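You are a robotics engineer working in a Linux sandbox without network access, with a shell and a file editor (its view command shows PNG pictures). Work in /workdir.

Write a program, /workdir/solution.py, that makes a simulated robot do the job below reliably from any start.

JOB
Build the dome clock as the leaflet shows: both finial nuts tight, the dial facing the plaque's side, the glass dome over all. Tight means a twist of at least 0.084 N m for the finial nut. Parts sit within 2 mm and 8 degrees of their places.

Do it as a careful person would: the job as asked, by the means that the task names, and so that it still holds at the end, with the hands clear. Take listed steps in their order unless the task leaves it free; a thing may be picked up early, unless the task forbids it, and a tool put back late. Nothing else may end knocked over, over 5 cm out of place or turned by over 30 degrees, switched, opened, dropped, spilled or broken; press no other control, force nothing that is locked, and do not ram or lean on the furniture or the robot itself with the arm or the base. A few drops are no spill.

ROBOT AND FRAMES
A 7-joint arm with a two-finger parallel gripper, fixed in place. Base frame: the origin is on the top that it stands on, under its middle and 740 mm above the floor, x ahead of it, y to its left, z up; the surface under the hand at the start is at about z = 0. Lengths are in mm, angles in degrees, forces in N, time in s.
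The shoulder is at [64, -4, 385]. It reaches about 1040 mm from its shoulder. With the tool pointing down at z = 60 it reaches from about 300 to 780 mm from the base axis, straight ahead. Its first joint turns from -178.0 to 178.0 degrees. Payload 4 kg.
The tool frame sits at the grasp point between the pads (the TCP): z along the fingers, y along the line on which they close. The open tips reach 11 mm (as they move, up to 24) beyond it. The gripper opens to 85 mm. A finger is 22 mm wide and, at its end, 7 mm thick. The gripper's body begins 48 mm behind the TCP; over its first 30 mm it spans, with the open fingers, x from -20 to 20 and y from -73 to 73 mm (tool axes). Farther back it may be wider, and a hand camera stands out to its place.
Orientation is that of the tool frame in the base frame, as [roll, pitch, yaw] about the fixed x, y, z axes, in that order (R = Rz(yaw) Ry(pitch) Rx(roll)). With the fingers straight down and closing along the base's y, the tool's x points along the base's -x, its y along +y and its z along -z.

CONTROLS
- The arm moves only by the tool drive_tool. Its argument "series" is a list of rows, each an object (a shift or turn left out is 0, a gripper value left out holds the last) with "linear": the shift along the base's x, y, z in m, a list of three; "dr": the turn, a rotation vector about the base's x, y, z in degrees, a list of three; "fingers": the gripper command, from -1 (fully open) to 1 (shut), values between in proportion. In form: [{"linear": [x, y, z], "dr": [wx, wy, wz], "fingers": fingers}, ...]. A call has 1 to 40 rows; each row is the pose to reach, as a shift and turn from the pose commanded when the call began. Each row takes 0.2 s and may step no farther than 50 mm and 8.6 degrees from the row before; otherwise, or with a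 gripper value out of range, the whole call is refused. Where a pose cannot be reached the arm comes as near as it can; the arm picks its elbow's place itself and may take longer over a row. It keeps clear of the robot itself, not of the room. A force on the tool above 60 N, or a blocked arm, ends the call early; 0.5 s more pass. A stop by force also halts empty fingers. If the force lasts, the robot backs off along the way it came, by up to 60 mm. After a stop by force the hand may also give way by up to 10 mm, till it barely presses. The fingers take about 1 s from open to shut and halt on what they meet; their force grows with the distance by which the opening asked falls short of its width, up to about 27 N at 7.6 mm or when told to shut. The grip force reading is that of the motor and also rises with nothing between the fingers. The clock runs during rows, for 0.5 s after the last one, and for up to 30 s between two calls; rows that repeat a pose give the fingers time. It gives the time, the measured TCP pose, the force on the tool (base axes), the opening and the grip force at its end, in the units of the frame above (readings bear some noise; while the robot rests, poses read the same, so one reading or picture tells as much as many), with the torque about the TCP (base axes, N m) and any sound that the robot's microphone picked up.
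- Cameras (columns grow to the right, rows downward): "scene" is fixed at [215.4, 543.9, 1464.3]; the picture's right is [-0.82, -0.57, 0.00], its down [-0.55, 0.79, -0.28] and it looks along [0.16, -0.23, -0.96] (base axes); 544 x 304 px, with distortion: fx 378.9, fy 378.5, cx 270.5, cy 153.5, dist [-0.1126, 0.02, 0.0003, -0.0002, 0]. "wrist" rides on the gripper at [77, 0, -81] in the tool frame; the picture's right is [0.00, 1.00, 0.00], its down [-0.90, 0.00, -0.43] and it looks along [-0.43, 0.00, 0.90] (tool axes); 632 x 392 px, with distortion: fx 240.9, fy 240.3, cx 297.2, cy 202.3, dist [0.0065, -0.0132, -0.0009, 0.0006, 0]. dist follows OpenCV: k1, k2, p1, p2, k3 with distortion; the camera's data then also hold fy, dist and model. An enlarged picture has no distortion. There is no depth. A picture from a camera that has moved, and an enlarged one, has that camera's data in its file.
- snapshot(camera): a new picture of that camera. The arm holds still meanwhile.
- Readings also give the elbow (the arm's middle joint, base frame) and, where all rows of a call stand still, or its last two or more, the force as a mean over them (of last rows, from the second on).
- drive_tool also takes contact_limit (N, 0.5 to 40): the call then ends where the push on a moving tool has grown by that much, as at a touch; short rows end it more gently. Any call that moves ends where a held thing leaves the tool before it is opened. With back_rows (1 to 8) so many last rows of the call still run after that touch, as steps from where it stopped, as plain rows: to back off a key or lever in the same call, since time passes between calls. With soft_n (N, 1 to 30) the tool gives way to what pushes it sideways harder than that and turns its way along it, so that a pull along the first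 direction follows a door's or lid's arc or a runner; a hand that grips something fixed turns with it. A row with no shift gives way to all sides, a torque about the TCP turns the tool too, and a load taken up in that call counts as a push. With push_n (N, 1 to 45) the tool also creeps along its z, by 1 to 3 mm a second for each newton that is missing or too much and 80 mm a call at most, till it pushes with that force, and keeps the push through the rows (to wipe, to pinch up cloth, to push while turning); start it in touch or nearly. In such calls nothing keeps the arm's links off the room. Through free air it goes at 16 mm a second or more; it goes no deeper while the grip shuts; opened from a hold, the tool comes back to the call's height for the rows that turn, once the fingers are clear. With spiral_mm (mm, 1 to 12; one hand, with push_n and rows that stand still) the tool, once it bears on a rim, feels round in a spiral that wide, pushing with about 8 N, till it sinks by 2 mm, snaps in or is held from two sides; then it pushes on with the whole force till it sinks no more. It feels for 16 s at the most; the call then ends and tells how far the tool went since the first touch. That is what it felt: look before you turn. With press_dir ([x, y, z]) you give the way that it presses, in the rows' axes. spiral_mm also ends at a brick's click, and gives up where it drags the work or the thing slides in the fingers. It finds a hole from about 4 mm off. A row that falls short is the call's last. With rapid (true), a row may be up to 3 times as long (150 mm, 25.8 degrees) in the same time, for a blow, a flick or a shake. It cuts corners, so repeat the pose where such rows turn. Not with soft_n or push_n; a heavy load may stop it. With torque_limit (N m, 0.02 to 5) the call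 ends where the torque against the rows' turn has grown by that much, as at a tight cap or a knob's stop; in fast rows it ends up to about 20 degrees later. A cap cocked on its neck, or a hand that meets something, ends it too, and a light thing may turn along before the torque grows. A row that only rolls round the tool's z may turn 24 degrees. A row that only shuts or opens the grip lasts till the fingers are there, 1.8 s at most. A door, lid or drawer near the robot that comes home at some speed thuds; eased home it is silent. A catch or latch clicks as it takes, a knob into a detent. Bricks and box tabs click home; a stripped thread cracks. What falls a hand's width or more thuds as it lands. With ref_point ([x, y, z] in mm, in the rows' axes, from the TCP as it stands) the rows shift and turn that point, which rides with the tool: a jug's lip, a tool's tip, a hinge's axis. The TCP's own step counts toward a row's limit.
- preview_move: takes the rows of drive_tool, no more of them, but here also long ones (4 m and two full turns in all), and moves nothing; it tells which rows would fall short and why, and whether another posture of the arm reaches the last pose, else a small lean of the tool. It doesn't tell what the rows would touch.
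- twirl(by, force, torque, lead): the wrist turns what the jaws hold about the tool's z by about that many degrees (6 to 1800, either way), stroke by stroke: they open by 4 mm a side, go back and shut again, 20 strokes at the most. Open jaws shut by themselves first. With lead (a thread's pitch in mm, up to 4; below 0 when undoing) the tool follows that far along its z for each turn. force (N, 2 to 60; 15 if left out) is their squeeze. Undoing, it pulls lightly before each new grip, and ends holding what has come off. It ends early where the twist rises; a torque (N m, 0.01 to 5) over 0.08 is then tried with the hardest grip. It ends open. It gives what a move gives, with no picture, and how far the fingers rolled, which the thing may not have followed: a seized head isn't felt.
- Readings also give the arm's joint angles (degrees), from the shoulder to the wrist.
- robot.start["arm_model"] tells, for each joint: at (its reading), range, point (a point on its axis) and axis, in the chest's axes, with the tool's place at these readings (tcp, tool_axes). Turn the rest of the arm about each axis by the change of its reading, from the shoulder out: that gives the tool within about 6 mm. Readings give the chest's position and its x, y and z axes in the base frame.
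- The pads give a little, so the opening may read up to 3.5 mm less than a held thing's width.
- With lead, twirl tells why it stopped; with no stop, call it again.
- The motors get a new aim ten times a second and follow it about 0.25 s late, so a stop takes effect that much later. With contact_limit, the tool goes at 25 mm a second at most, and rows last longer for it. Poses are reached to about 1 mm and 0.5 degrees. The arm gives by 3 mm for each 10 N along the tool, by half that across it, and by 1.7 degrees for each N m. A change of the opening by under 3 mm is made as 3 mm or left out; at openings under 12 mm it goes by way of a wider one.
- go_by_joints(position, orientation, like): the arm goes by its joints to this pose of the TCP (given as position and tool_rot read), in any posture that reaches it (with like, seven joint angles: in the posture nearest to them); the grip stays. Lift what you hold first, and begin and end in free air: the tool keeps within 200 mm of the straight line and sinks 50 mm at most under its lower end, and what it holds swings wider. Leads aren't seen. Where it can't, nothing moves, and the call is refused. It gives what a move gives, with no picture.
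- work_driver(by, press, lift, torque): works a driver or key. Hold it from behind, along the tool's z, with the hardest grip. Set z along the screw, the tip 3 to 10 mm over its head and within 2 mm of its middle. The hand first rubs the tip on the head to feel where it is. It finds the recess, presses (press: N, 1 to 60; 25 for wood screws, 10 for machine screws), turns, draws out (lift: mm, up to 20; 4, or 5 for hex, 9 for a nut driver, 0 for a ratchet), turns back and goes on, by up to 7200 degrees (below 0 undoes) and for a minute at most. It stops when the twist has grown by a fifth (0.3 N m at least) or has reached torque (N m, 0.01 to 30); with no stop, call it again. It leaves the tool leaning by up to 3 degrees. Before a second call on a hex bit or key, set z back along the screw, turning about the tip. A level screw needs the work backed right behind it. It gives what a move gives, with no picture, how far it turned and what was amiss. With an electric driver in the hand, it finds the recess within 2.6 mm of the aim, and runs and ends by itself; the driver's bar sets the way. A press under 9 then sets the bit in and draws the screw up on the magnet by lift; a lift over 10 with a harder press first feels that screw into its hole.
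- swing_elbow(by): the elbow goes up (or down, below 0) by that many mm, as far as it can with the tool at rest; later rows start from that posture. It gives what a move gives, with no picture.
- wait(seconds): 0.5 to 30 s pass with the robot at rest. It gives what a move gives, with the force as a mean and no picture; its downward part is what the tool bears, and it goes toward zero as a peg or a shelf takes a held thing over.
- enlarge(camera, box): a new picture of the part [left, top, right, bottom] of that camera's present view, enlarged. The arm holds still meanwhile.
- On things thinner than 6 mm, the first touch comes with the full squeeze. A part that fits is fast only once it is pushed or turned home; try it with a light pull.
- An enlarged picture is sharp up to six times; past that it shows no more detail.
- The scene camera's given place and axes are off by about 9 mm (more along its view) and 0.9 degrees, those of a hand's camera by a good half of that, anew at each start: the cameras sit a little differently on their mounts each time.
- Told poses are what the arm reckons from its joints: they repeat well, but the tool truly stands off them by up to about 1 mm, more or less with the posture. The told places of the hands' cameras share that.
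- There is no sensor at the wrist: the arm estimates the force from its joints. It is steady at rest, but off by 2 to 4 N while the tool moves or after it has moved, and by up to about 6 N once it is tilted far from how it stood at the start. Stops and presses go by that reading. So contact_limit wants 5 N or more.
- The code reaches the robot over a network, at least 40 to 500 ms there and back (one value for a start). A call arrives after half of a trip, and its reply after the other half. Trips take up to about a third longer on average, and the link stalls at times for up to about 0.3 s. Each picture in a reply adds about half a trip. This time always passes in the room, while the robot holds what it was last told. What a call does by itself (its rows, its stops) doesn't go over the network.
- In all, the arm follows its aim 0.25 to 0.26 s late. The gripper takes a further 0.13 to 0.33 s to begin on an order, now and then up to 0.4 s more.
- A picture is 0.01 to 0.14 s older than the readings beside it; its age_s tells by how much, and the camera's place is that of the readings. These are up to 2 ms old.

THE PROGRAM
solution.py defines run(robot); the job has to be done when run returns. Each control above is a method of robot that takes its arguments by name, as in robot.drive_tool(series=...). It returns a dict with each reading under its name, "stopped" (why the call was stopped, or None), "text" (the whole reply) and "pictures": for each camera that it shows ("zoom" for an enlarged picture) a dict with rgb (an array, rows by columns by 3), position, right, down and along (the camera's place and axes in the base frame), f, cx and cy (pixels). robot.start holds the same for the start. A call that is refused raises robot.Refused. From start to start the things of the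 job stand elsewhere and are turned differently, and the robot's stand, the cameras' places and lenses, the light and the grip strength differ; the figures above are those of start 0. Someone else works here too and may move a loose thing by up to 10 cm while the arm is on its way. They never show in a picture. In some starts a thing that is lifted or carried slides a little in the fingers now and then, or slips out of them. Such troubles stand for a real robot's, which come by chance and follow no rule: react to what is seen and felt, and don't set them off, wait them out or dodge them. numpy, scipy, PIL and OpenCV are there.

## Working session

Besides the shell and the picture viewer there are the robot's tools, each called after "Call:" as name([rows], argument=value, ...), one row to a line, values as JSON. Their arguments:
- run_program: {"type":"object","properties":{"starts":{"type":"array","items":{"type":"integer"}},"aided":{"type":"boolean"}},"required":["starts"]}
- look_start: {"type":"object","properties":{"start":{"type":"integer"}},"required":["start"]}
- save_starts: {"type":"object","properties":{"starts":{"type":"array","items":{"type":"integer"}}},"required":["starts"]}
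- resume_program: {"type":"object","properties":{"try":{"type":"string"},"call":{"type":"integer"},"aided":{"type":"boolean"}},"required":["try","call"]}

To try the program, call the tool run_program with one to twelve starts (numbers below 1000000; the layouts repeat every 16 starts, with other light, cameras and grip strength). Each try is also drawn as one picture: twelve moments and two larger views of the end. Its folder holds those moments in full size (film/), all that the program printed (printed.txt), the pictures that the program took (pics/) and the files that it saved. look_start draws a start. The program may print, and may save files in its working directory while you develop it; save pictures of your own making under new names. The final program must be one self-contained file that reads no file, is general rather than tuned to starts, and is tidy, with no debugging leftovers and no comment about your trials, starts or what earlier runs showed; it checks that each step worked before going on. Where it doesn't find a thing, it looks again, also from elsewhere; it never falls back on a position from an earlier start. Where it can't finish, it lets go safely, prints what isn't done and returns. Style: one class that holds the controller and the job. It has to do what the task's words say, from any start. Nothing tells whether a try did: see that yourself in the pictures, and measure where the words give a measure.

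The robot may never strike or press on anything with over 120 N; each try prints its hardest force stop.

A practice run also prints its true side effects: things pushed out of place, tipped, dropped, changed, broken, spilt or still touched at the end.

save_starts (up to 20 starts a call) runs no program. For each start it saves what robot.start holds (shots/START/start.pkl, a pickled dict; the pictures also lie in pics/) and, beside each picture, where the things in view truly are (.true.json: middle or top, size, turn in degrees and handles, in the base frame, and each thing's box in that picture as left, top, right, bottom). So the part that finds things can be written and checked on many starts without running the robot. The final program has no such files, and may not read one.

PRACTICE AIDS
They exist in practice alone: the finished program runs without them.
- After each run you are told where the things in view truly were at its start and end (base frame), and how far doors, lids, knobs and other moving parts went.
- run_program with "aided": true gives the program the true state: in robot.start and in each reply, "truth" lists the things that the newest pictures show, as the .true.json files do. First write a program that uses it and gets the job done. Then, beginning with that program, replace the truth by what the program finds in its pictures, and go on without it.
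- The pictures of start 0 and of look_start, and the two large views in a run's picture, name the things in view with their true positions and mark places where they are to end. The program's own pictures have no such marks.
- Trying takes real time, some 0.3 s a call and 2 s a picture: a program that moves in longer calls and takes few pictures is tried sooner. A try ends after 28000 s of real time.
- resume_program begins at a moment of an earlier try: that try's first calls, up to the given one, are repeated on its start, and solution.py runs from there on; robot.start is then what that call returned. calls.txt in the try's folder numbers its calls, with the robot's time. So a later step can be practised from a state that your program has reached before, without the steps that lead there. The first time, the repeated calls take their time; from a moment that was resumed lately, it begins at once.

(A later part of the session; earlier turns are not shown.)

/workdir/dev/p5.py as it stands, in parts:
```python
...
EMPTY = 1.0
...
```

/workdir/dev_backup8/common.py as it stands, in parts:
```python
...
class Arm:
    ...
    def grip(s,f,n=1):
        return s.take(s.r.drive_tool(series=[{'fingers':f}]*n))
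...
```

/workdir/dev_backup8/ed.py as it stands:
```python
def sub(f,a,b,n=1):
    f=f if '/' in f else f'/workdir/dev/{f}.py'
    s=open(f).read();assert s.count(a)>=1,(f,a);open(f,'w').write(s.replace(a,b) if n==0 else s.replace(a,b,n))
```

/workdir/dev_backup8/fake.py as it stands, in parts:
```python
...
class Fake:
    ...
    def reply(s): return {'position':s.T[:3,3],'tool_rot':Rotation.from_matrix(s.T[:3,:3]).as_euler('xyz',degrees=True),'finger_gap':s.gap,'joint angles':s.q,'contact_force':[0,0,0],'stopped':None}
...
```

```bash
cd /workdir && sed -n 1770,2080p solution.py
```

```text
        A crest that is held flat goes on a post instead, where the hand can take it at a slant.
        """
        kind, cloud = self.held.kind, self.obstacles()
        costs, heights = releases(kind, self.grip)
        flat = kind is CREST and costs.min() < 130
        spots = [carry(self.the(LEFT_BOARD).pose, PEDESTAL)] if flat else self.free_spots()[:40:3]
        turning = {towards: abs(wrap(towards - bearing(self.tool[:3, 0]))) / 12 + 12 * self.dice.random()
                   for towards in range(0, 360, 20)}
        best = Record(cost=np.inf)
        for i in np.argsort(costs)[:2 if flat else 30]:
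            for rank, spot in enumerate(spots):
                for towards in turning if costs[i] + 4 * rank < best.cost - 25 else ():
                    pose = pointing(towards, LEANS[i], Z * (heights[i] + self.support(spot))) @ self.grip.hold
                    pose = shift(spot - carry(pose, kind.shape.middle) * [1, 1, 0]) @ pose
                    way = self.access(kind, self.grip, pose, cloud, 50)
                    way.cost, way.spot = way.cost + costs[i] + 4 * rank + turning[towards], spot
                    if flat and way.cost < best.cost:
                        way.cost += self.choose_grip(Thing(kind, pose), lambda grip: 3 * abs(grip.pitch), lambda *_: 0).cost
                    best = min(best, way, key=lambda way: way.cost)
        if best.cost == np.inf:
            raise Trouble(f"there is no place to set the {kind.name} down")
        return best

    def set_down(self):
        """Sets the held thing down and sees how it came to rest."""
        thing, kind, way = self.held, self.held.kind, self.resting_place()
        self.travel(shift(Z * 15) @ way.tool)
        self.lower(way.tool, 2)
        self.let_go(way.gap + 4)
        self.withdraw()
        self.open_to(85)
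        if kind is not DOME:
            self.things.remove(thing)
            self.floor = LOOSE_TOP
            thing = self.identify(way.spot, [kind])
            self.floor = 0.0
        if thing:
            thing.staged = True
        else:
            self.lost.append(way.spot)
            self.search()

    def examine_ball(self, ball):
        """Looks all around a ball for its hole. One that shows no hole stands on it."""
        self.open_to(85)
        middle = carry(ball.pose, 7.5 * Z)
        views = self.look(middle, 12, 2, 35, 135, but=[ball]) + self.look(middle, 12, 6, 75, 135, but=[ball])
        if not self.refit(ball, views, 1.5, (2, 2, 0.7, 0.01, 0.01, 0.01)):
            self.lose(ball)
            raise Trouble("the ball is no longer where it was")
        middle = carry(ball.pose, 7.5 * Z)
        hole, plainness = find_hole(ball.pose, views, self.others(ball))
        ball.pose = shift(middle) @ swing(-Z, hole if plainness > 12 else -Z) @ shift(-7.5 * Z)

    def staging(self, thing):
        """The best way to pick a thing up in order to set it down elsewhere."""
        for rough in (False, True):
            way = self.choose_grip(thing, lambda grip: releases(thing.kind, grip)[0].min(), lambda *_: 50, rough)
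            if way.cost < np.inf:
                break
        return way

    def make_room(self, thing):
        """Sets aside a loose part that keeps the hand from a thing."""
        options = []
        for other in list(self.things):
            distance = np.linalg.norm(other.pose[:2, 3] - thing.pose[:2, 3])
            if other is not thing and other.kind.holds and other.seat is None and distance < 260:
                self.things.remove(other)
                helps = self.staging(thing).cost < np.inf
                self.things.append(other)
                if helps or distance < 45 + other.kind.shape.radius and not other.staged:
                    options.append((distance - 300 * helps, other))
        for _, other in sorted(options, key=lambda option: option[0]):
            way = self.staging(other)
            if way.cost < np.inf:
                self.pick(other, way)
                return self.set_down()
        self.lose(thing)
        raise Trouble(f"the hand cannot get at the {thing.kind.name}")

    def fetch(self, kind, seat):
        """Takes a part of a kind with a grip that serves to put it on its seat, by way of a free spot if need be."""
        for _ in range(6):
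            thing = self.loose(kind)
            if kind is BALL and (thing.staged or self.hindrance(thing.pose[None, :3, 3], [thing])[0] < 35):
                thing.staged = True
                self.examine_ball(thing)
            upright = angle(thing.pose[:3, 2], Z) < 3 and (kind is not BALL or thing.staged)
            direct = staging = Record(cost=np.inf)
            if upright or kind in (CARRIER, CREST, DOME):
                direct = self.choose_grip(thing, lambda grip: 0.4 * abs(grip.pitch),
                                          lambda grip, cloud: self.placing(kind, grip, seat, cloud).cost)
            if direct.cost > 70 and not (thing.staged and direct.cost < np.inf):
                staging = self.staging(thing)
            if min(direct.cost, staging.cost) == np.inf:
                self.make_room(thing)
                continue
            self.pick(thing, direct if direct.cost < staging.cost else staging)
            if direct.cost < staging.cost:
                return thing
            self.set_down()
        raise Trouble(f"the {kind.name} could not be turned upright")

    # ------------------------------------------------------------------------------- building

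    def sight_base(self):
        """Measures where the base stands, and tells whether it was seen there."""
        base = self.the(BASE)
        return self.refit(base, [self.close_up(carry(base.pose, 40 * Z), 75)], 2.5, (2, 2, 0.7, 0.15, 0.15, 2))

    def insist(self, seen):
        """Gives up a try, and looks for the clock anew, unless it was seen where it was expected."""
        if not seen:
            self.find_clock()
            raise Trouble("the clock is not where it was")

    def over_seat(self, seat, height):
        """The tool's pose that puts the held part at a height over its seat."""
        kind = self.held.kind
        return shift(Z * height) @ kind.nearest(self.goal(kind, seat), self.tool @ self.grip.hold) @ inverse(self.grip.hold)

    def engage(self, seat, above, below):
        """Lines the held part up by sight just above some height over its seat, and lowers it gently to another.

        If it doesn't go on there, places a little aside are tried. Returns the shift that has worked.
        """
        host = self.the(self.held.kind.host)
        slack = (0.5, 0.5, 0.4, 0.1, 0.1, 10 if host.kind is CARRIER else 0.5)
        for force, nudge in [(6, 0 * X), (10, 0 * X)] + [(10, -1.3 * s * axis) for axis in (X, Y, 2 * X) for s in SIDES]:
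            aside = shift(self.tool[:3, :3] @ nudge * [1, 1, 0])
            for height in (above + 4, above + 1.8):
                view = self.sight_held()
                seen = self.sight_base()
                self.insist(self.refit(host, [view], 1.0, slack, SEEN if seen else SURE) or seen)
                self.check(self.glide(aside @ self.over_seat(seat, height), 2))
            goal = aside @ self.over_seat(seat, below)
            if not self.glide(goal, 0.7, contact_limit=force) and self.tool[2, 3] < goal[2, 3] + 1.3:
                return aside
            self.check(self.glide(self.over_seat(seat, above + 7), 3))
        raise Trouble(f"the {self.held.kind.name} does not go on")

    def insert(self, seat):
        """Puts the held part on its seat. A nut stays in the fingers, on the end of its rod."""
        kind = self.held.kind
        way = self.placing(kind, self.grip, seat, self.obstacles())
        if way.cost == np.inf:
            raise Trouble(f"the {kind.name} cannot be put in place as it is held")
        above = shift(Z * (kind.entry + 9 - way.drop)) @ way.tool
        sunk = -lowest(BASE.shape, OVER) - lowest(kind.shape, above @ self.grip.hold)
        if sunk > 0 and self.reach(shift(Z * (sunk + 15)) @ above):
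            self.insist(self.sight_base())
        self.travel(above)
        engaged = max(kind.entry - 4, way.drop)
        aside = self.engage(seat, kind.entry, engaged)
        if kind is DOME:
            self.check(self.lower(aside @ self.over_seat(seat, DOME_ENTRY + 9), 4))
            aside = self.engage(seat, DOME_ENTRY, DOME_ENTRY - 4)
        if kind is not NUT:
            drop = min(way.drop, 2) if kind is CREST else way.drop
            if engaged > drop + 0.9:
                self.lower(aside @ self.over_seat(seat, drop), 3 if kind.entry > 20 else 1)
            self.let_go(way.gap)

    def sits(self, thing, seat, play=0.0):
        """Whether a part is known to be on a seat, or within some play straight above it."""
        goal = thing.kind.nearest(self.goal(thing.kind, seat), thing.pose)
        off = carry(thing.pose, thing.kind.shape.middle) - carry(goal, thing.kind.shape.middle)
        return np.linalg.norm(off - Z * np.clip(off[2], 0, play)) < 1.8 and np.linalg.norm(twist(goal, thing.pose)) < 6

    def inspect(self, thing, seat, views, enough):
        """Looks for a part at its seat, in some views and then from several sides. Tells whether it was seen."""
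        kind = thing.kind
        goal = kind.nearest(self.goal(kind, seat), thing.pose)
        thing.pose = goal
        if views and self.refit(thing, views, 1.5, (0.5, 0.5, 3, 2, 2, 5), SURE) and self.sits(thing, seat):
            return True
        middle, size = carry(goal, kind.shape.middle), kind.shape.radius + 10
        thing.pose = shift(Z * min(kind.entry, 14)) @ goal
        views = views + self.look(middle, size, 3, 55, 140 + size, but=[thing], seen=views)
        for least, height in product((SURE + 0.1, enough), (0, 4, 8)):
            thing.pose = shift(Z * height) @ goal
            if self.refit(thing, views, 3, (3, 3, 8, 10, 10, 10), least):
                return True
        return False

    def confirm(self, thing, seat):
        """Makes sure that a part is on its seat, and notes where it is."""
        kind = thing.kind
        self.sight_base()
        goal = kind.nearest(self.goal(kind, seat), thing.pose)
        if not self.inspect(thing, seat, [self.close_up(carry(goal, kind.shape.middle), kind.shape.radius + 10)], SEEN):
            self.lose(thing)
        elif self.sits(thing, seat):
            thing.seat = inverse(self.goal(kind, np.eye(4))) @ kind.nearest(self.goal(kind, seat), thing.pose)
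            return
        raise Trouble(f"the {kind.name} is not on its seat")

    def stranded(self, kind, seat):
        """The part that a mishap has left on a seat, or on the end of the rod above it, if there is one."""
        goal = self.goal(kind, seat)
        near = [np.linalg.norm((place - goal[:3, 3])[:2]) < 40 for place in self.lost]
        if kind in self.missing() and (any(near) or not self.lost):
            self.things.append(Thing(kind, goal))
            try:
                self.withdraw()
                self.open_to(85)
                seen = self.inspect(self.things[-1], seat, [], SURE)
            finally:
                thing = self.things.pop()
            self.things += [thing] * seen
        return next((thing for thing in self.things if thing.kind is kind and thing.seat is None
                     and self.sits(thing, seat, kind.entry if kind is NUT else 0)), None)

    def tighten(self, nut, seat):
        """Screws a nut down, stroke by stroke, until it has twice withstood the tightening torque."""
        if not self.held:
            self.grasp(nut, self.choose_grip(nut, lambda grip: 0 if coaxial(grip) else np.inf, lambda *_: 0))
        goal, hold = self.goal(NUT, seat), pointing(bearing(self.tool[:3, 0])) @ shift(-self.grip.hold[:3, 3] * [0, 1, 1])
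        self.held = self.grip = None
        withstood = 0
        for torque in TORQUES:
            reply = self.robot.twirl(by=STROKE, force=20, torque=torque, lead=PITCH)
            stopped = self.read(reply) or ""
            if self.gap <= EMPTY or "nothing" in stopped:
                self.lose(nut)
                raise Trouble("the finial nut is not on its rod")
            withstood += "torque asked" in stopped
            nut.pose = shift(Z * max(nut.pose[2, 3] - goal[2, 3] - PITCH * reply["fingers rolled"] / 360, 0)) @ goal
            self.check(self.glide(shift(nut.pose[:3, 3]) @ hold))
            if withstood == 2:
                return self.let_go(self.gap)
        raise Trouble("the finial nut does not get tight")

    def square_carrier(self):
        """Turns the carrier back to its place, since it turns freely as the balls go on."""
        base, carrier = self.the(BASE), self.the(CARRIER)
        for _ in range(4):
            views = self.look(carry(base.pose, 35 * Z), 70, 2, 20, 230, but=self.clock())
            self.insist(self.refit(base, views, 2.5, (2, 2, 0.7, 0.15, 0.15, 2))
                        and self.refit(carrier, views, 2.5, (0.5, 0.5, 0.5, 0.5, 0.5, 15)))
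            if abs(wrap(bearing((inverse(base.pose) @ carrier.pose)[:3, 0]), 90)) < 1.5:
                return
            way = self.choose_grip(carrier, lambda grip: abs(grip.pitch), lambda *_: 0)
            self.grasp(carrier, way)
            axis, before = shift(carrier.pose[:3, 3]), carrier.pose
            error = wrap(bearing((inverse(base.pose) @ carrier.pose)[:3, 0]), 90)
            self.glide(axis @ turn(Z, -error) @ inverse(axis) @ self.aim)
            after, carrier.pose = carrier.pose, before
            self.note(carrier, after)
            self.let_go(way.gap)

    def assemble(self, kind, seat):
        """Takes a step of the leaflet and checks it. After a mishap the part may be on its seat, or its rod, already."""
        if self.bumped and DOME not in self.missing():
            self.find_dome_again()
        thing = self.stranded(kind, seat)
        if self.lost:
            self.search()
        if not thing:
            if kind in (PLINTH, PLATFORM) and not any(thing.kind is kind for thing in self.clock()):
                self.square_carrier()
            thing = self.fetch(kind, seat)
            self.insert(seat)
        if kind is NUT:
            self.tighten(thing, seat)
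        self.confirm(thing, seat)

    def recover(self):
        """Gets the hand clear and empty after a mishap."""
        self.floor = 0.0
        self.withdraw()
        if self.held:
            self.set_down()

    def retire(self):
        """Leaves the hand empty and well clear of everything."""
        self.recover()
        self.glide(shift(Z * 60) @ self.aim)

    def attempt(self, step, *arguments):
        """Tries a step several times, and tells whether it has worked."""
        for setbacks in range(12):
            try:
                if setbacks:
                    self.recover()
                step(*arguments)
                return True
            except (Trouble, self.robot.Refused, ValueError, IndexError, cv2.error) as trouble:
                print(f"A mishap: {trouble}.")
        return False

    def build(self):
        """Takes the steps of the leaflet in turn, and tells which of them are left undone."""
        steps = list(STEPS)
        if self.attempt(self.take_stock):
            while steps and self.attempt(self.assemble, *steps[0]):
                steps.pop(0)
        self.attempt(self.retire)
        print("Not fitted: " + ", ".join(kind.name for kind, _ in steps) + "." if steps else "The clock is built.")


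def run(robot):
    Clockmaker(robot).build()
```

```bash
cd /workdir && dev/lg 036_start215 1120 1400 . 190 | cut -c1-190 | head -120
```

```text
[1120] . drive 5 L7} [340 356 41] [-179 -0 -165] F [-1 -1 0] g 22 q [52 52 1 105 -2 23 145]
[1121] . drive 8 L7} [340 356 26] [-179 -0 -165] F [-0 -0 0] g 22 q [52 54 1 105 -1 21 145]
[1122] . drive 1 [340 356 26] [-179 -0 -165] F [-0 -0 0] g 13 q [52 54 1 105 -1 21 145]
[1123] . drive 8 [340 355 48] [-179 -0 -165] F [-2 -0 -2] g 13 q [52 52 0 105 -1 24 144]
[1124] fit settle finial nut [1124] d [-0.36 0.17 -0 ] w [-0.03 -0.62 0. ] share 0.71 len 55
[1124] == insert finial nut cpu 191
[1125] . go_by 0 [434 280 102] [179 -0 142] F [-2 -1 -1] g 13 q [35 46 -2 102 1 32 105]
[1126] . go_by 0 [501 176 159] [179 -0 89] F [-2 -0 -0] g 13 q [21 40 0 100 -1 40 69]
[1127] . drive 3 [500 176 133] [179 -0 89] F [-2 -0 0] g 13 q [21 42 0 101 -1 36 69]
[1128] fit settle finial nut [1128] d [-0.08 -0. 0.04] w [-0.06 -0.25 0. ] share 0.71 len 57
[1129] fit refit base [1129] d [ 0.18 -0.14 -0.06] w [-0.01 0.01 -0.08] share 0.66 len 713
[1129] fit refit platform [1128] d [-0.19 0.12 -0.06] w [-0. -0.01 -0.04] share 0.81 len 122
[1130] . drive 5 [501 176 128] [179 -0 89] F [-2 -1 1] g 13 q [21 43 0 101 0 36 69]
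[1131] fit settle finial nut [1131] d [-0.04 0.01 0.03] w [-0.05 -0 0. ] share 0.70 len 57
[1132] fit refit base [1132] d [-0.33 -0.15 -0.02] w [-0. 0. 0.11] share 0.66 len 704
[1132] fit refit platform [1131] d [-0. -0.04 -0. ] w [-0. -0. -0.12] share 0.82 len 103
[1133] . drive 4 [500 175 126] [-179 -1 89] F [-2 -0 0] g 13 q [20 44 -1 101 -1 36 70]
[1134] . drive 11 L6} [500 176 120] [-179 -1 89] F [-1 0 -1] g 13 q [20 44 -1 101 -1 35 70]
[1134] == tighten cpu 192
[1135] . twirl 0 {'by': 150 'force': 20 'torque': 0.125 'lead': 0.8} [500 176 121] [-179 1 -60] F [-1 -1 -1] g 21 q [39 46 28 102 -34 40 -52]
[1136] . drive 28 [500 176 119] [-179 -0 89] F [-1 -0 0] g 21 q [14 45 -12 100 14 36 56]
[1137] . twirl 0 {'by': 150 'force': 20 'torque': 0.125 'lead': 0.8} [500 178 119] [-180 0 -60] F [-2 -2 -0] g 21 q [37 46 23 101 -27 38 -59]
[1138] . drive 28 [500 176 119] [-179 0 90] F [-2 -2 -0] g 21 q [11 46 -17 100 21 37 50]
[1139] . twirl 0 {'by': 150 'force': 20 'torque': 0.125 'lead': 0.8} [500 177 119] [-179 -0 -59] F [-1 -0 1] g 21 q [35 45 20 101 -23 37 -62]
[1140] . drive 27 [501 176 119] [-180 -0 89] F [-1 -1 -0] g 21 q [9 46 -20 100 24 38 48]
[1141] . twirl 0 {'by': 150 'force': 20 'torque': 0.125 'lead': 0.8} [500 177 119] [179 -0 -60] F [-1 -2 0] g 22 q [35 45 20 101 -23 38 -62]
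[1142] . drive 28 [501 176 119] [-179 -0 90] F [-0 -1 -0] g 22 q [8 47 -20 100 24 38 48]
[1143] . twirl 0 {'by': 150 'force': 20 'torque': 0.125 'lead': 0.8} [500 176 118] [179 0 -60] F [-1 -1 -0] g 22 q [34 45 19 101 -23 38 -62]
[1144] . drive 27 [500 176 119] [179 -0 90] F [-1 -2 0] g 22 q [9 46 -20 100 24 38 48]
[1145] . twirl 0 {'by': 150 'force': 20 'torque': 0.125 'lead': 0.8} [500 177 118] [179 0 -60] F [-0 -1 0] g 21 q [34 45 19 101 -22 38 -62]
[1146] . drive 27 [501 176 118] [-179 0 89] F [-2 -1 -1] g 21 q [8 47 -21 100 24 38 47]
[1147] . twirl 0 {'by': 150 'force': 20 'torque': 0.125 'lead': 0.8} [500 177 118] [-180 0 -60] F [-2 -1 -0] g 21 q [34 45 19 101 -22 37 -62]
[1148] . drive 28 [500 176 118] [-180 0 90] F [-1 -0 -0] g 21 q [9 47 -20 100 25 38 47]
[1149] . twirl 0 {'by': 150 'force': 20 'torque': 0.125 'lead': 0.8} [500 177 117] [-179 0 -60] F [-0 -1 1] g 21 q [34 45 19 101 -22 37 -62]
[1150] . drive 28 [501 176 117] [179 0 89] F [-3 -0 0] g 21 q [9 47 -20 100 25 37 46]
[1151] . twirl 0 {'by': 150 'force': 20 'torque': 0.125 'lead': 0.8} [500 177 117] [-179 0 -60] F [-2 -2 -0] g 21 q [34 45 18 101 -22 37 -62]
[1152] . drive 28 [500 176 117] [-180 -0 89] F [-1 -2 0] g 21 q [8 47 -21 100 25 38 47]
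[1153] . twirl 0 {'by': 150 'force': 20 'torque': 0.125 'lead': 0.8} [500 176 116] [-179 0 -59] F [-2 -2 0] g 22 q [33 45 18 102 -22 37 -62]
[1154] . drive 27 [501 176 117] [179 0 89] F [-1 -1 -0] g 22 q [8 47 -21 100 25 37 46]
[1155] . twirl 0 {'by': 150 'force': 20 'torque': 0.125 'lead': 0.8} [500 177 117] [180 0 -60] F [-1 -2 0] g 22 q [34 45 18 101 -22 37 -63]
[1156] . drive 27 [500 176 116] [-179 -0 89] F [-1 -1 -1] g 22 q [8 47 -21 100 25 38 46]
[1157] . twirl 0 {'by': 150 'force': 20 'torque': 0.125 'lead': 0.8} [500 177 116] [-179 0 -60] F [-0 -1 0] g 21 q [33 45 18 101 -22 37 -63]
[1158] . drive 28 [500 176 116] [179 0 90] F [-0 -0 0] g 21 q [8 47 -21 100 25 38 46]
[1159] . twirl 0 {'by': 150 'force': 20 'torque': 0.125 'lead': 0.8} [500 176 116] [-179 0 -60] F [-1 -1 -0] g 21 q [33 45 18 101 -22 37 -63]
[1160] . drive 28 [500 176 116] [179 -0 90] F [-1 -3 -0] g 21 q [8 47 -21 100 26 37 46]
[1161] . twirl 0 {'by': 150 'force': 20 'torque': 0.125 'lead': 0.8} [500 176 116] [-179 0 -59] F [-1 -1 -0] g 21 q [33 45 18 101 -22 37 -62]
[1162] . drive 27 [500 176 115] [-179 0 89] F [-1 -1 -1] g 21 q [8 47 -21 100 25 38 46]
[1163] . twirl 0 {'by': 150 'force': 20 'torque': 0.125 'lead': 0.8} [500 176 114] [-179 0 8] F [-1 -1 0] g 21 q [22 45 0 100 0 35 -13] STOP the twist at the wrist rose to the torque asked f
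[1164] . drive 16 [500 176 115] [179 -0 89] F [-1 -2 -0] g 21 q [8 47 -21 100 26 37 46]
[1165] . twirl 0 {'by': 150 'force': 20 'torque': 0.125 'lead': 0.8} [500 176 115] [179 0 80] F [-1 -1 -0] g 21 q [10 47 -18 100 23 37 39] STOP the twist at the wrist rose to the torque aske
[1166] . drive 4 [500 176 115] [179 -0 89] F [-2 -1 0] g 21 q [8 47 -21 100 26 37 46]
[1167] . drive 8 [500 176 140] [179 0 89] F [-2 -1 -0] g 21 q [7 44 -22 100 24 41 47]
[1168] fit refit base [1168] d [0.38 0.15 0.03] w [-0.01 0.01 -0 ] share 0.65 len 728
[1169] fit refit finial nut [1169] d [ 0.02 -0.19 0.34] w [-0.66 -0.54 -0. ] share 0.52 len 63
[1169] SEATED finial nut True [-0 -0.04 0.34] [-0.66 -0.54 -0. ]
[1169] == assemble movement cpu 192
[1169] == pick movement [170.53 260.46 -0.17] tilt 0 c26 pitch20 hold[12.23 0. 52.37] gap53 lean-20/-0 cpu 193
[1170] . drive 3 [499 176 155] [179 0 89] F [-1 -1 -0] g 21 q [7 43 -23 99 24 42 48]
[1171] . drive 1 [499 176 155] [179 0 89] F [-1 -1 -0] g 53 q [7 43 -23 99 24 42 48]
[1172] . go_by 0 [318 277 114] [-178 10 111] F [-2 -1 -0] g 53 q [44 42 -14 112 29 37 31]
[1173] . go_by 0 [165 265 103] [179 20 132] F [-2 -0 0] g 53 q [82 41 -4 126 36 31 14]
[1174] . drive 3 [165 265 78] [180 20 132] F [-0 -0 1] g 53 q [83 46 -2 126 38 27 12]
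[1175] . drive 3 [166 265 93] [180 20 132] F [-1 -1 -1] g 53 q [82 43 -3 126 36 29 14]
[1176] . drive 4 [199 295 93] [180 20 132] F [-2 -1 0] g 53 q [77 44 -4 120 35 34 21]
[1178] . drive 4 [166 264 93] [179 20 132] F [-1 -0 -0] g 53 q [82 43 -2 126 36 29 14]
[1179] . drive 3 [166 265 78] [180 20 132] F [-2 -1 -0] g 53 q [83 45 -1 126 37 27 13]
[1180] fit refit movement [1177 1180] d [-0.21 -0.07 -0.07] w [-0. 0.01 -0.16] share 0.63 len 257
[1181] . drive 5 L7} [165 264 68] [180 20 132] F [-2 -1 -0] g 53 q [84 47 0 126 38 25 12]
[1182] . drive 7 L7} [165 265 53] [180 20 132] F [-1 -0 0] g 53 q [85 50 1 126 39 23 10]
[1183] . drive 1 [165 265 53] [180 20 132] F [-2 -0 1] g 44 q [85 50 1 126 39 23 10]
[1184] . drive 8 [165 264 75] [180 20 132] F [-2 -1 -2] g 44 q [84 46 -1 126 37 26 12]
[1185] fit settle movement [1185] d [ 0.06 0.24 -0.17] w [-0.03 -0.06 -0.03] share 0.71 len 196
[1185] == insert movement cpu 193
[1186] . drive 4 [165 265 100] [180 20 132] F [-1 -1 -2] g 44 q [82 42 -3 126 36 30 15]
[1187] . go_by 0 [316 230 125] [173 15 39] F [-2 -1 -0] g 18 q [45 42 -1 110 8 45 -12] STOP the held thing left the tool
[1187] !! TROUBLE in insert a move was stopped: the held thing left the tool
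[1187] !! TROUBLE in assemble a move was stopped: the held thing left the tool
[1187] == recover cpu 193
[1187] == set_down cpu 193
[1188] . go_by 0 [346 345 69] [179 20 39] F [-2 -0 0] g 0 q [48 58 -1 83 -2 58 -7]
[1188] !! TROUBLE in set_down the movement slipped out of the fingers
[1188] !! TROUBLE in recover the movement slipped out of the fingers
[1188] == recover cpu 194
[1188] == assemble movement cpu 194
[1188] == find_dome_again cpu 194
[1188] == survey cpu 194
[1189] . drive 13 [346 346 319] [179 19 39] F [-0 -2 -1] g 0 q [48 38 -2 72 -2 90 -9]
[1190] . go_by 0 [409 305 323] [169 8 -18] F [-2 0 -0] g 0 q [40 34 0 75 -2 83 -58]
[1191] . go_by 0 [466 254 330] [173 -1 -76] F [-1 -1 0] g 0 q [32 31 2 78 -2 77 -107]
[1192] . go_by 0 [515 193 340] [-179 -0 -134] F [-2 -0 -0] g 0 q [23 28 1 82 0 70 -157]
[1193] . drive 3 [516 192 340] [-179 -0 -134] F [-2 -0 -0] g 0 q [23 28 1 81 0 70 -157]
[1198] . go_by 0 [558 262 343] [179 -0 -89] F [-1 -3 0] g 0 q [28 38 2 64 -1 78 -116]
[1199] . go_by 0 [581 334 339] [-179 0 -44] F [-1 -2 0] g 0 q [32 47 0 48 0 86 -77]
[1200] . drive 3 [581 334 339] [-179 0 -44] F [-1 -2 0] g 0 q [32 47 0 48 0 85 -77]
[1205] . go_by 0 [410 156 340] [-179 0 -44] F [-0 -1 0] g 0 q [23 14 -1 103 0 63 -68]
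[1206] . drive 3 [409 156 340] [-179 0 -44] F [-0 -1 0] g 0 q [23 14 -1 103 0 63 -68]
[1211] . go_by 0 [364 -52 340] [-179 0 -44] F [-1 -1 0] g 0 q [-6 5 4 115 -1 61 -33]
[1212] . drive 3 [365 -52 340] [-179 0 -44] F [-1 -1 0] g 0 q [-6 5 4 115 -1 61 -34]
[1217] . go_by 0 [374 -1 340] [179 0 0] F [-0 -3 0] g 0 q [-3 6 -3 114 0 61 0]
[1218] . go_by 0 [375 50 340] [-179 0 45] F [-0 -2 -0] g 0 q [5 6 -4 113 0 61 36]
[1219] . drive 3 [375 50 340] [-179 0 45] F [-0 -2 -0] g 0 q [5 6 -4 113 0 61 36]
[1224] . go_by 0 [528 139 361] [-179 -0 90] F [-2 -1 0] g 0 q [14 27 -3 80 1 74 73]
[1225] . go_by 0 [624 254 339] [179 -0 135] F [-2 -3 0] g 0 q [23 47 -2 48 1 86 111]
[1226] . drive 3 [625 254 340] [-180 0 135] F [-2 -2 0] g 0 q [24 47 -2 48 1 86 111]
[1231] . go_by 0 [480 86 340] [-180 0 135] F [-1 -2 -0] g 0 q [9 20 -4 95 2 65 123]
[1232] . drive 3 [481 86 340] [-180 0 135] F [-1 -1 -0] g 0 q [9 20 -4 94 2 65 123]
[1237] . go_by 0 [345 -119 340] [-180 0 135] F [-0 -0 0] g 0 q [-18 5 5 115 0 60 159]
[1238] . drive 3 [346 -118 340] [-179 0 135] F [-0 -0 0] g 0 q [-18 5 5 115 0 60 159]
[1242] == search cpu 197
[1243] . drive 1 [346 -118 340] [-179 0 135] F [-0 -0 0] g 85 q [-18 5 5 115 0 60 159]
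[1244] . go_by 0 [210 196 269] [179 -10 -165] F [-0 -2 0] g 85 q [47 10 2 126 -7 53 154]
[1245] . drive 3 [211 195 270] [179 -10 -165] F [-0 -2 0] g 85 q [47 10 2 126 -7 53 154]
[1247] . go_by 0 [238 298 269] [179 -9 135] F [-0 -2 -0] g 85 q [50 15 0 118 -14 46 94]
[1248] . drive 3 [238 298 269] [179 -9 135] F [-0 -2 -0] g 85 q [50 15 0 118 -14 46 94]
[1250] . go_by 0 [341 326 270] [179 -9 75] F [-1 -2 0] g 85 q [45 20 -1 110 -7 41 34]
[1251] . drive 3 [341 326 270] [179 -9 75] F [-1 -2 0] g 85 q [45 20 -1 110 -7 41 34]
[1253] . go_by 0 [416 250 269] [179 -10 14] F [-1 -0 0] g 85 q [39 20 2 110 6 40 -27]
[1254] . drive 3 [416 250 269] [-180 -10 14] F [-1 -0 0] g 85 q [39 20 1 110 5 40 -26]
[1256] . go_by 0 [341 204 108] [179 10 30] F [-1 -1 0] g 85 q [35 41 0 115 -1 33 -4]
[1257] . drive 3 [341 204 109] [179 10 30] F [-1 -1 0] g 85 q [35 41 0 115 -1 34 -4]
```

```bash
cd /workdir && cat dev/t80.py; ls runs/036_start215 | head -30; for r in runs/036_*; do echo $r; cat $r/printed.txt | grep -v '^\[' | cut -c1-150 | head -12; done
```

```text
import glob,os,cv2,numpy as np,sys
runs=sys.argv[2:];k=int(sys.argv[1])
ims=[]
for r in runs:
    fs=sorted(glob.glob(f'/workdir/runs/{r}/pics/*_zoom.png'),key=lambda f:int(os.path.basename(f).split('_')[0]))
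    for f in fs[-k:]:
        im=cv2.resize(cv2.imread(f),(400,248),interpolation=cv2.INTER_AREA);cv2.putText(im,r[-3:]+':'+os.path.basename(f).split('_')[0],(4,14),0,.5,(255,255,255),1);ims.append(im)
while len(ims)%4: ims.append(ims[0]*0)
cv2.imwrite('/workdir/pics/t.png',np.vstack([np.hstack(ims[i:i+4]) for i in range(0,len(ims),4)]))
calls.txt
film
film.png
fits.pkl
log.txt
pics
printed.txt
solution.py
state_1020.pkl
state_1032.pkl
state_1067.pkl
state_1083.pkl
state_1124.pkl
state_1134.pkl
state_1169.pkl
state_1185.pkl
state_1187.pkl
state_1188.pkl
state_1242.pkl
state_1280.pkl
state_1281.pkl
state_1282.pkl
state_1333.pkl
state_1371.pkl
state_1405.pkl
state_1444.pkl
state_1459.pkl
state_1475.pkl
state_1476.pkl
state_1518.pkl
runs/036_start205
A mishap: the pendulum ball is no longer where it was.
A mishap: the finial nut slipped out of the fingers.
A mishap: the movement slipped out of the fingers.
A mishap: a move was stopped: stopped in row 8: the held thing left the tool; the commanded pose is now the measured one.
A mishap: the movement slipped out of the fingers.
The clock is built.
MB 272 calls 1550 cpu 252
runs/036_start206
The clock is built.
MB 258 calls 1219 cpu 195
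runs/036_start207
A mishap: the pendulum ball is no longer where it was.
The clock is built.
MB 263 calls 1301 cpu 201
runs/036_start208
A mishap: the guard cup is no longer where it was.
The clock is built.
MB 266 calls 1416 cpu 215
runs/036_start209
A mishap: the finial nut is no longer where it was.
The clock is built.
MB 265 calls 1282 cpu 196
runs/036_start210
A mishap: the finial nut slipped out of the fingers.
A mishap: there is no clear way for the arm.
A mishap: the crest slipped out of the fingers.
The clock is built.
MB 263 calls 1455 cpu 218
runs/036_start211
The clock is built.
MB 266 calls 1252 cpu 179
runs/036_start212
A mishap: the glass dome is no longer where it was.
The clock is built.
MB 260 calls 1367 cpu 185
runs/036_start213
The clock is built.
MB 265 calls 1480 cpu 198
runs/036_start214
The clock is built.
MB 263 calls 1327 cpu 180
runs/036_start215
A mishap: the pendulum ball is no longer where it was.
A mishap: the column plinth slipped out of the fingers.
A mishap: a move was stopped: the held thing left the tool; the commanded pose is now the measured one.
A mishap: the movement slipped out of the fingers.
A mishap: a move was stopped: the held thing left the tool; the commanded pose is now the measured one.
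A mishap: the movement slipped out of the fingers.
A mishap: the crest slipped out of the fingers.
A mishap: the fingers missed the crest.
The clock is built.
MB 269 calls 1656 cpu 255
runs/036_start216
A mishap: the pendulum ball is no longer where it was.
A mishap: the finial nut slipped out of the fingers.
The clock is built.
MB 264 calls 1342 cpu 234
```

```bash
cd /workdir && for r in runs/03[1-6]_*; do if [ -f $r/log.txt ]; then grep -H "left the tool" $r/log.txt | grep -v TROUBLE | grep -v TEXT | sed -e 's/, / /g; s/\.[0-9]\([] ]\)/\1/g; s/  */ /g; s/runs.//; s/.log.txt//' | cut -c1-170; fi; done; echo; for r in runs/03[3-6]_*; do echo -n "$(basename $r): "; grep "^A mishap" $r/printed.txt | grep -E "slipped" | sed -e 's/A mishap: the //; s/ slipped out of the fingers.//' | tr '\n' ','; echo; done | grep -v ': $'
```

```text
031_start160:[1184] . go_by 0 [425 309 103] [-179 -0 73] F [-0 -1 1] g 0 q [39 46 -1 100 0 33 34] t 2442 STOP the held thing left the tool; the commanded pose is now the 
031_start160:[1326] . go_by 0 [420 208 182] [-179 -0 0] F [-0 -0 1] g 20 q [31 32 1 110 -1 37 -28] t 2897 STOP the held thing left the tool; the commanded pose is now the
031_start162:[910] . drive 8 [134 462 44] [179 17 159] F [-2 -0 -0] g 0 q [82 57 -15 96 45 43 31] t 1632 STOP stopped in row 5: the held thing left the tool; the commande
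031_start164:[266] . drive 5 [486 312 134] [180 0 -161] F [0 1 -0] g 0 q [32 48 -6 88 7 44 158] t 550 STOP stopped in row 5: the held thing left the tool; the commanded p
031_start164:[656] . go_by 0 [404 304 92] [180 -14 -59] F [-0 1 -1] g 0 q [50 49 0 100 22 38 -128] t 1290 STOP the held thing left the tool; the commanded pose is now the
031_start164:[846] . go_by 0 [336 333 52] [-145 -8 115] F [-1 2 -2] g 0 q [39 67 -2 73 -14 72 86] t 1691 STOP the held thing left the tool; the commanded pose is now the 
031_start164:[1052] . go_by 0 [597 64 116] [179 -0 -111] F [-1 0 -1] g 0 q [7 50 0 86 0 44 -119] t 2115 STOP the held thing left the tool; the commanded pose is now the m
031_start165:[257] . go_by 0 [444 194 121] [-179 -0 86] F [-0 1 -0] g 0 q [25 41 -2 109 2 30 58] t 585 STOP the held thing left the tool; the commanded pose is now the me
031_start165:[466] . go_by 0 [328 355 92] [179 10 58] F [-0 0 0] g 0 q [53 50 0 96 2 45 3] t 1013 STOP the held thing left the tool; the commanded pose is now the measure
031_start165:[1377] . go_by 0 [426 209 120] [179 0 43] F [-1 1 -1] g 0 q [30 40 1 111 0 28 13] t 3040 STOP the held thing left the tool; the commanded pose is now the mea
031_start166:[1066] . go_by 0 [530 110 143] [180 -0 78] F [1 -1 1] g 0 q [12 42 -1 98 1 39 65] t 2008 STOP the held thing left the tool; the commanded pose is now the mea
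031_start167:[887] . drive 9 [529 46 111] [179 -0 131] F [-0 -1 -0] g 0 q [4 45 -3 101 3 34 124] t 1557 STOP stopped in row 3: the held thing left the tool; the commanded
031_start168:[873] . go_by 0 [340 222 41] [175 -7 126] F [0 1 0] g 0 q [36 49 6 128 86 -12 8] t 1629 STOP the held thing left the tool; the commanded pose is now the meas
031_start168:[917] . drive 5 [326 226 100] [179 16 141] F [0 0 0] g 0 q [48 41 -9 127 61 26 27] t 1720 STOP stopped in row 5: the held thing left the tool; the commanded 
031_start169:[245] . drive 6 [634 230 154] [-179 23 125] F [-0 -1 1] g 0 q [32 56 -3 69 31 58 74] t 442 STOP stopped in row 6: the held thing left the tool; the commanded
031_start169:[738] . go_by 0 [456 301 145] [179 0 -102] F [-2 0 -0] g 0 q [38 43 2 95 -2 41 -137] t 1392 STOP the held thing left the tool; the commanded pose is now the 
031_start169:[1387] . drive 8 [356 320 78] [179 0 -0] F [0 -0 -1] g 33 q [48 47 1 109 -1 25 -46] t 2986 STOP stopped in row 7: the held thing left the tool; the commanded
035_start197:[503] . go_by 0 [405 275 94] [-179 3 95] F [-0 2 -0] g 0 q [39 46 -2 106 7 31 49] t 952 STOP the held thing left the tool; the commanded pose is now the meas
035_start197:[721] . go_by 0 [468 184 133] [-179 0 -126] F [0 1 -0] g 0 q [25 40 2 106 -2 33 -149] t 1379 STOP the held thing left the tool; the commanded pose is now the
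035_start197:[910] . go_by 0 [310 339 53] [-176 22 -11] F [-0 1 -0] g 0 q [39 55 0 102 -32 39 -23] t 1753 STOP the held thing left the tool; the commanded pose is now the
035_start197:[1445] . go_by 0 [537 307 83] [-180 0 -62] F [1 -0 -0] g 0 q [34 56 2 80 -3 44 -93] t 2776 STOP the held thing left the tool; the commanded pose is now the m
035_start197:[1884] . drive 8 [364 -83 73] [-179 0 -132] F [-0 3 -2] g 0 q [-15 42 0 132 -5 5 -112] t 3895 STOP stopped in row 8: the held thing left the tool; the comman
035_start199:[701] . go_by 0 [572 412 73] [179 0 -100] F [0 -2 1] g 0 q [39 67 1 54 -2 58 -138] t 1434 STOP the held thing left the tool; the commanded pose is now the me
035_start199:[1196] . go_by 0 [517 310 200] [166 -58 83] F [1 -1 -0] g 0 q [9 48 0 122 64 -55 -2] t 2408 STOP the held thing left the tool; the commanded pose is now the 
035_start200:[566] . go_by 0 [402 181 100] [-179 -0 1] F [0 0 -0] g 0 q [27 41 0 119 0 20 -26] t 1203 STOP the held thing left the tool; the commanded pose is now the mea
035_start201:[1134] . drive 8 [346 359 47] [-179 17 -0] F [-1 -0 -1] g 0 q [43 58 -1 91 -16 45 -31] t 2358 STOP stopped in row 6: the held thing left the tool; the comman
035_start202:[222] . go_by 0 [329 356 119] [179 0 -50] F [0 -1 0] g 0 q [53 42 1 106 -2 32 -102] t 483 STOP the held thing left the tool; the commanded pose is now the me
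035_start202:[797] . go_by 0 [514 206 110] [-180 0 175] F [-0 -2 -0] g 0 q [25 47 1 96 -1 37 152] t 1687 STOP the held thing left the tool; the commanded pose is now the 
035_start202:[1570] . drive 8 [850 195 208] [179 -20 15] F [0 -0 -1] g 0 q [13 70 -2 26 2 64 1] t 3646 STOP stopped in row 8: the held thing left the tool; the commanded 
035_start204:[790] . go_by 0 [485 7 78] [179 4 -32] F [0 -2 -1] g 0 q [0 47 1 107 -6 30 -26] t 1481 STOP the held thing left the tool; the commanded pose is now the measu
035_start205:[228] . go_by 0 [442 77 82] [179 1 -106] F [-1 0 -0] g 0 q [10 44 1 118 -8 19 -108] t 449 STOP the held thing left the tool; the commanded pose is now the me
035_start205:[1255] . go_by 0 [621 75 181] [179 0 80] F [-0 -0 -0] g 28 q [7 47 -2 78 2 55 70] t 2642 STOP the held thing left the tool; the commanded pose is now the mea
035_start205:[1495] . go_by 0 [489 56 186] [154 27 9] F [-0 -0 -1] g 0 q [20 53 -2 78 22 82 -16] t 2991 STOP the held thing left the tool; the commanded pose is now the m
035_start206:[665] . go_by 0 [485 213 92] [-179 -0 37] F [1 -1 -0] g 0 q [26 48 0 101 -1 32 12] t 1188 STOP the held thing left the tool; the commanded pose is now the me
035_start206:[1221] . drive 1 [841 240 32] [180 -19 20] F [0 0 1] g 0 q [16 84 -1 27 0 50 4] t 2241 STOP stopped in row 1: the held thing left the tool; the commanded pos
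035_start206:[1481] . drive 13 [442 221 37] [-180 -68 99] F [-1 -0 -0] g 0 q [-8 79 0 97 110 -69 -4] t 2704 STOP stopped in row 13: the held thing left the tool; the comm
035_start206:[1625] . go_by 0 [392 271 107] [-177 7 120] F [1 -0 0] g 0 q [40 44 -6 106 19 35 60] t 3144 STOP the held thing left the tool; the commanded pose is now the 
036_start205:[995] . drive 7 [454 5 133] [179 4 18] F [-1 -0 -1] g 0 q [2 38 0 112 2 34 14] t 1796 STOP stopped in row 5: the held thing left the tool; the commanded pose
036_start205:[1272] . drive 7 [664 -14 175] [-179 0 77] F [0 -0 -2] g 28 q [-2 52 -2 67 2 60 77] t 2682 STOP stopped in row 5: the held thing left the tool; the commanded
036_start205:[1350] . drive 8 [523 -41 77] [180 0 -12] F [-0 -1 -2] g 31 q [-5 49 0 103 0 29 -7] t 2834 STOP stopped in row 8: the held thing left the tool; the commanded
036_start210:[900] . go_by 0 [155 455 336] [-171 -3 8] F [1 1 -2] g 0 q [76 19 -2 97 1 55 -70] t 1640 STOP the held thing left the tool; the commanded pose is now the mea
036_start210:[1322] . go_by 0 [354 255 127] [-179 0 142] F [-1 -1 -2] g 0 q [38 37 -3 117 5 26 96] t 2811 STOP the held thing left the tool; the commanded pose is now the
036_start215:[780] . go_by 0 [623 324 104] [-179 -5 36] F [-2 0 -0] g 0 q [29 60 0 65 -2 50 9] t 1390 STOP the held thing left the tool; the commanded pose is now the mea
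036_start215:[1187] . go_by 0 [316 230 125] [173 15 39] F [-2 -1 -0] g 18 q [45 42 -1 110 8 45 -12] t 2443 STOP the held thing left the tool; the commanded pose is now th
036_start215:[1281] . go_by 0 [249 224 108] [175 -10 -106] F [-1 -2 -1] g 29 q [52 38 3 125 -4 28 -153] t 2570 STOP the held thing left the tool; the commanded pose is no
036_start215:[1476] . go_by 0 [472 79 173] [179 4 44] F [-0 -2 0] g 0 q [9 36 -5 106 9 43 24] t 2868 STOP the held thing left the tool; the commanded pose is now the meas
036_start215:[1516] . drive 1 [454 55 27] [-179 0 -80] F [-4 -1 1] g 0 q [8 52 1 116 -3 12 -85] t 2945 STOP stopped in row 1: the held thing left the tool; the commanded 
036_start216:[970] . go_by 0 [388 219 97] [-180 0 24] F [0 2 -1] g 0 q [33 42 0 117 0 22 -9] t 1755 STOP the held thing left the tool; the commanded pose is now the measu

033_start171: pendulum ball,pendulum ball,crest,
033_start179: pendulum carrier,crest,
033_start180: finial nut,
033_start182: guard cup,pendulum ball,pendulum ball,pendulum ball,
034_start187: pendulum ball,
034_start193: platform,finial nut,
035_start197: pendulum ball,pendulum ball,pendulum ball,column plinth,crest,
035_start199: pendulum ball,finial nut,
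035_start200: pendulum ball,
035_start201: finial nut,
035_start202: guard cup,pendulum ball,glass dome,
035_start204: pendulum ball,
035_start205: guard cup,movement,crest,
035_start206: pendulum ball,finial nut,finial nut,
036_start205: finial nut,movement,movement,
036_start210: finial nut,crest,
036_start215: column plinth,movement,movement,crest,
036_start216: finial nut,
```

```bash
cd /workdir && dev/lg 036_start215 1258 1284 . 190 | cut -c1-190 | tail -32; echo; grep -n "== pick movement" runs/036_start205/log.txt | cut -c1-200; grep -n TROUBLE runs/036_start205/log.txt | cut -c1-160
```

```text
[1265] recognise [1258 1261 1265] movement [287.51 176.53 18 ] tilt 81 share 0.63
[1265] == pick movement [292.88 203 16.93] tilt 81 c107 pitch0 hold[-20.66 1.16 5.06] gap61 lean0/-0 cpu 202
[1266] . drive 1 [331 129 108] [-179 10 -44] F [-1 -1 -1] g 61 q [17 37 0 130 -28 20 -34]
[1267] . go_by 0 [313 146 87] [176 2 -72] F [-2 -1 -0] g 61 q [27 40 0 133 -16 11 -84]
[1268] . go_by 0 [290 182 72] [179 0 -99] F [-1 -3 0] g 61 q [38 42 1 136 -14 2 -124]
[1269] . drive 3 [290 182 47] [179 0 -99] F [-2 -2 0] g 61 q [37 47 -1 135 -14 -2 -123]
[1270] . drive 3 [290 182 62] [179 0 -99] F [-0 -3 0] g 61 q [38 44 0 136 -15 0 -123]
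[1271] . drive 4 [246 189 62] [179 0 -99] F [-0 -2 0] g 61 q [43 45 -3 141 -19 -5 -126]
[1273] . drive 4 [290 182 62] [179 -0 -99] F [-2 -1 -1] g 61 q [38 44 0 136 -16 0 -122]
[1274] . drive 3 [290 182 46] [179 0 -99] F [-1 -0 0] g 61 q [37 47 -1 135 -16 -2 -121]
[1275] fit refit movement [1272 1275] d [-0.33 0.61 -0.48] w [ 0 -0.38 0.01] share 0.67 len 231
[1276] . drive 5 L7} [289 183 36] [-179 0 -99] F [-1 -1 1] g 61 q [37 49 -2 136 -17 -6 -122]
[1277] . drive 8 L7} [289 183 21] [-179 0 -99] F [-0 -0 2] g 61 q [36 52 -3 135 -17 -8 -121]
[1278] . drive 1 [290 183 22] [-179 0 -99] F [-0 -1 4] g 51 q [36 52 -3 135 -17 -8 -121]
[1279] . drive 8 [289 183 43] [-179 0 -99] F [-0 -1 -2] g 51 q [37 48 -2 136 -17 -5 -121]
[1280] fit settle movement [1280] d [-0.15 0.26 0.09] w [ 0.24 -0.39 -0.15] share 0.70 len 227
[1280] == set_down cpu 203
[1280] DETOUR 3 1 7
[1281] . go_by 0 [249 224 108] [175 -10 -106] F [-1 -2 -1] g 29 q [52 38 3 125 -4 28 -153] STOP the held thing left the tool
[1281] !! TROUBLE in set_down a move was stopped: the held thing left the tool
[1281] !! TROUBLE in assemble a move was stopped: the held thing left the tool
[1281] == recover cpu 203
[1281] == set_down cpu 203
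[1282] . go_by 0 [263 254 85] [158 1 -52] F [-0 -2 0] g 0 q [48 48 2 109 -8 44 -92]
[1282] !! TROUBLE in set_down the movement slipped out of the fingers
[1282] !! TROUBLE in recover the movement slipped out of the fingers
[1282] == recover cpu 204
[1282] == assemble movement cpu 204
[1282] == find_dome_again cpu 204
[1282] == survey cpu 204
[1283] . drive 13 [264 254 335] [158 1 -52] F [-1 -1 -0] g 0 q [49 22 4 97 -6 82 -96]
[1284] . go_by 0 [499 199 340] [-179 -0 -134] F [-1 -0 -0] g 0 q [25 27 1 84 0 70 -158]

1428:[1256] == pick movement [664.31 -14.77   0.  ] tilt 0 c7 pitch0 hold[-0.    0.   55.14] gap53.0 lean-0/-0 cpu 213
1473:[1298] == pick movement [733.21 -49.58  23.67] tilt 90 c93 pitch-20 hold[-8.49  0.47 39.13] gap39 lean-20/-0 cpu 222
1515:[1337] == pick movement [522.73 -41.05   0.08] tilt 0 c6 pitch0 hold[-0.    0.   55.14] gap53.0 lean-0/-0 cpu 228
1583:[1431] == pick movement [523.66 -42.28   0.01] tilt 1 c15 pitch0 hold[-0.    0.   55.14] gap53.0 lean1/-0 cpu 239
270:[297] !! TROUBLE in pick the pendulum ball is no longer where it was
271:[297] !! TROUBLE in assemble the pendulum ball is no longer where it was
1095:[995] !! TROUBLE in set_down the finial nut slipped out of the fingers
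1096:[995] !! TROUBLE in assemble the finial nut slipped out of the fingers
1449:[1273] !! TROUBLE in insert the movement slipped out of the fingers
1450:[1273] !! TROUBLE in assemble the movement slipped out of the fingers
1529:[1350] !! TROUBLE in pick a move was stopped: stopped in row 8: the held thing left the tool; the commanded pose is now the measured one
1530:[1350] !! TROUBLE in assemble a move was stopped: stopped in row 8: the held thing left the tool; the commanded pose is now the measured one
1534:[1351] !! TROUBLE in set_down the movement slipped out of the fingers
1535:[1351] !! TROUBLE in recover the movement slipped out of the fingers
```

```bash
cd /workdir && cp -r dev dev_backup10 && cat > dev/e52.py <<'E'
from ed import sub
sub('p5','''        self.gap = reply["finger_gap"]
        self.joints = np.array(reply["joint angles"], float)
        self.force = np.array(reply["contact_force"], float)
        stopped = reply.get("stopped")
''','''        thing, stopped = self.held, reply.get("stopped")
        closing = thing and "left the tool" in (stopped or "") and reply["finger_gap"] < self.gap - 5
        self.gap = reply["finger_gap"]
        self.joints = np.array(reply["joint angles"], float)
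''')
sub('p5','''        thing = self.held
        if thing and (stopped or self.gap > EMPTY):
            thing.pose = self.tool @ self.grip.hold
        if thing and self.gap <= EMPTY:
''','''        if thing and (stopped or self.gap > EMPTY):
            thing.pose = self.tool @ self.grip.hold
        if thing and (closing or self.gap <= EMPTY):
''')
E
grep -n "self\.force" dev/p*.py dev/patch.py | cut -c1-140; cat dev/ed.py; cat dev/smoke.py | head -30
```

```text
dev/p5.py:54:        self.force = np.array(reply["contact_force"], float)
def sub(f,a,b,n=1):
    f=f if '/' in f else f'/workdir/dev/{f}.py'
    s=open(f).read();assert s.count(a)>=1,(f,a);open(f,'w').write(s.replace(a,b) if n==0 else s.replace(a,b,n))
import ast,builtins,pickle,runpy,sys,types
src=open('/workdir/solution.py').read();G=runpy.run_path('/workdir/solution.py');tree=ast.parse(src)
r=types.SimpleNamespace(start=pickle.load(open('/workdir/shots/0/start.pkl','rb')));c=G['Clockmaker'](r)
import symtable
def walk(t):
    for s in t.get_symbols():
        if t.get_name()!="top" and s.is_global() and s.is_referenced() and s.get_name() not in G and not hasattr(builtins,s.get_name()): print('undefined',s.get_name(),'in',t.get_name())
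    for ch in t.get_children(): walk(ch)
walk(symtable.symtable(src,'s','exec'))
cls=[n for n in tree.body if isinstance(n,ast.ClassDef) and n.name=='Clockmaker'][0]
at=[n for n in ast.walk(cls) if isinstance(n,ast.Attribute) and isinstance(n.value,ast.Name) and n.value.id=='self']
st={n.attr for n in at if isinstance(n.ctx,ast.Store)}
for a in {n.attr for n in at}-st:
    if not hasattr(c,a): print('no attribute',a)
```

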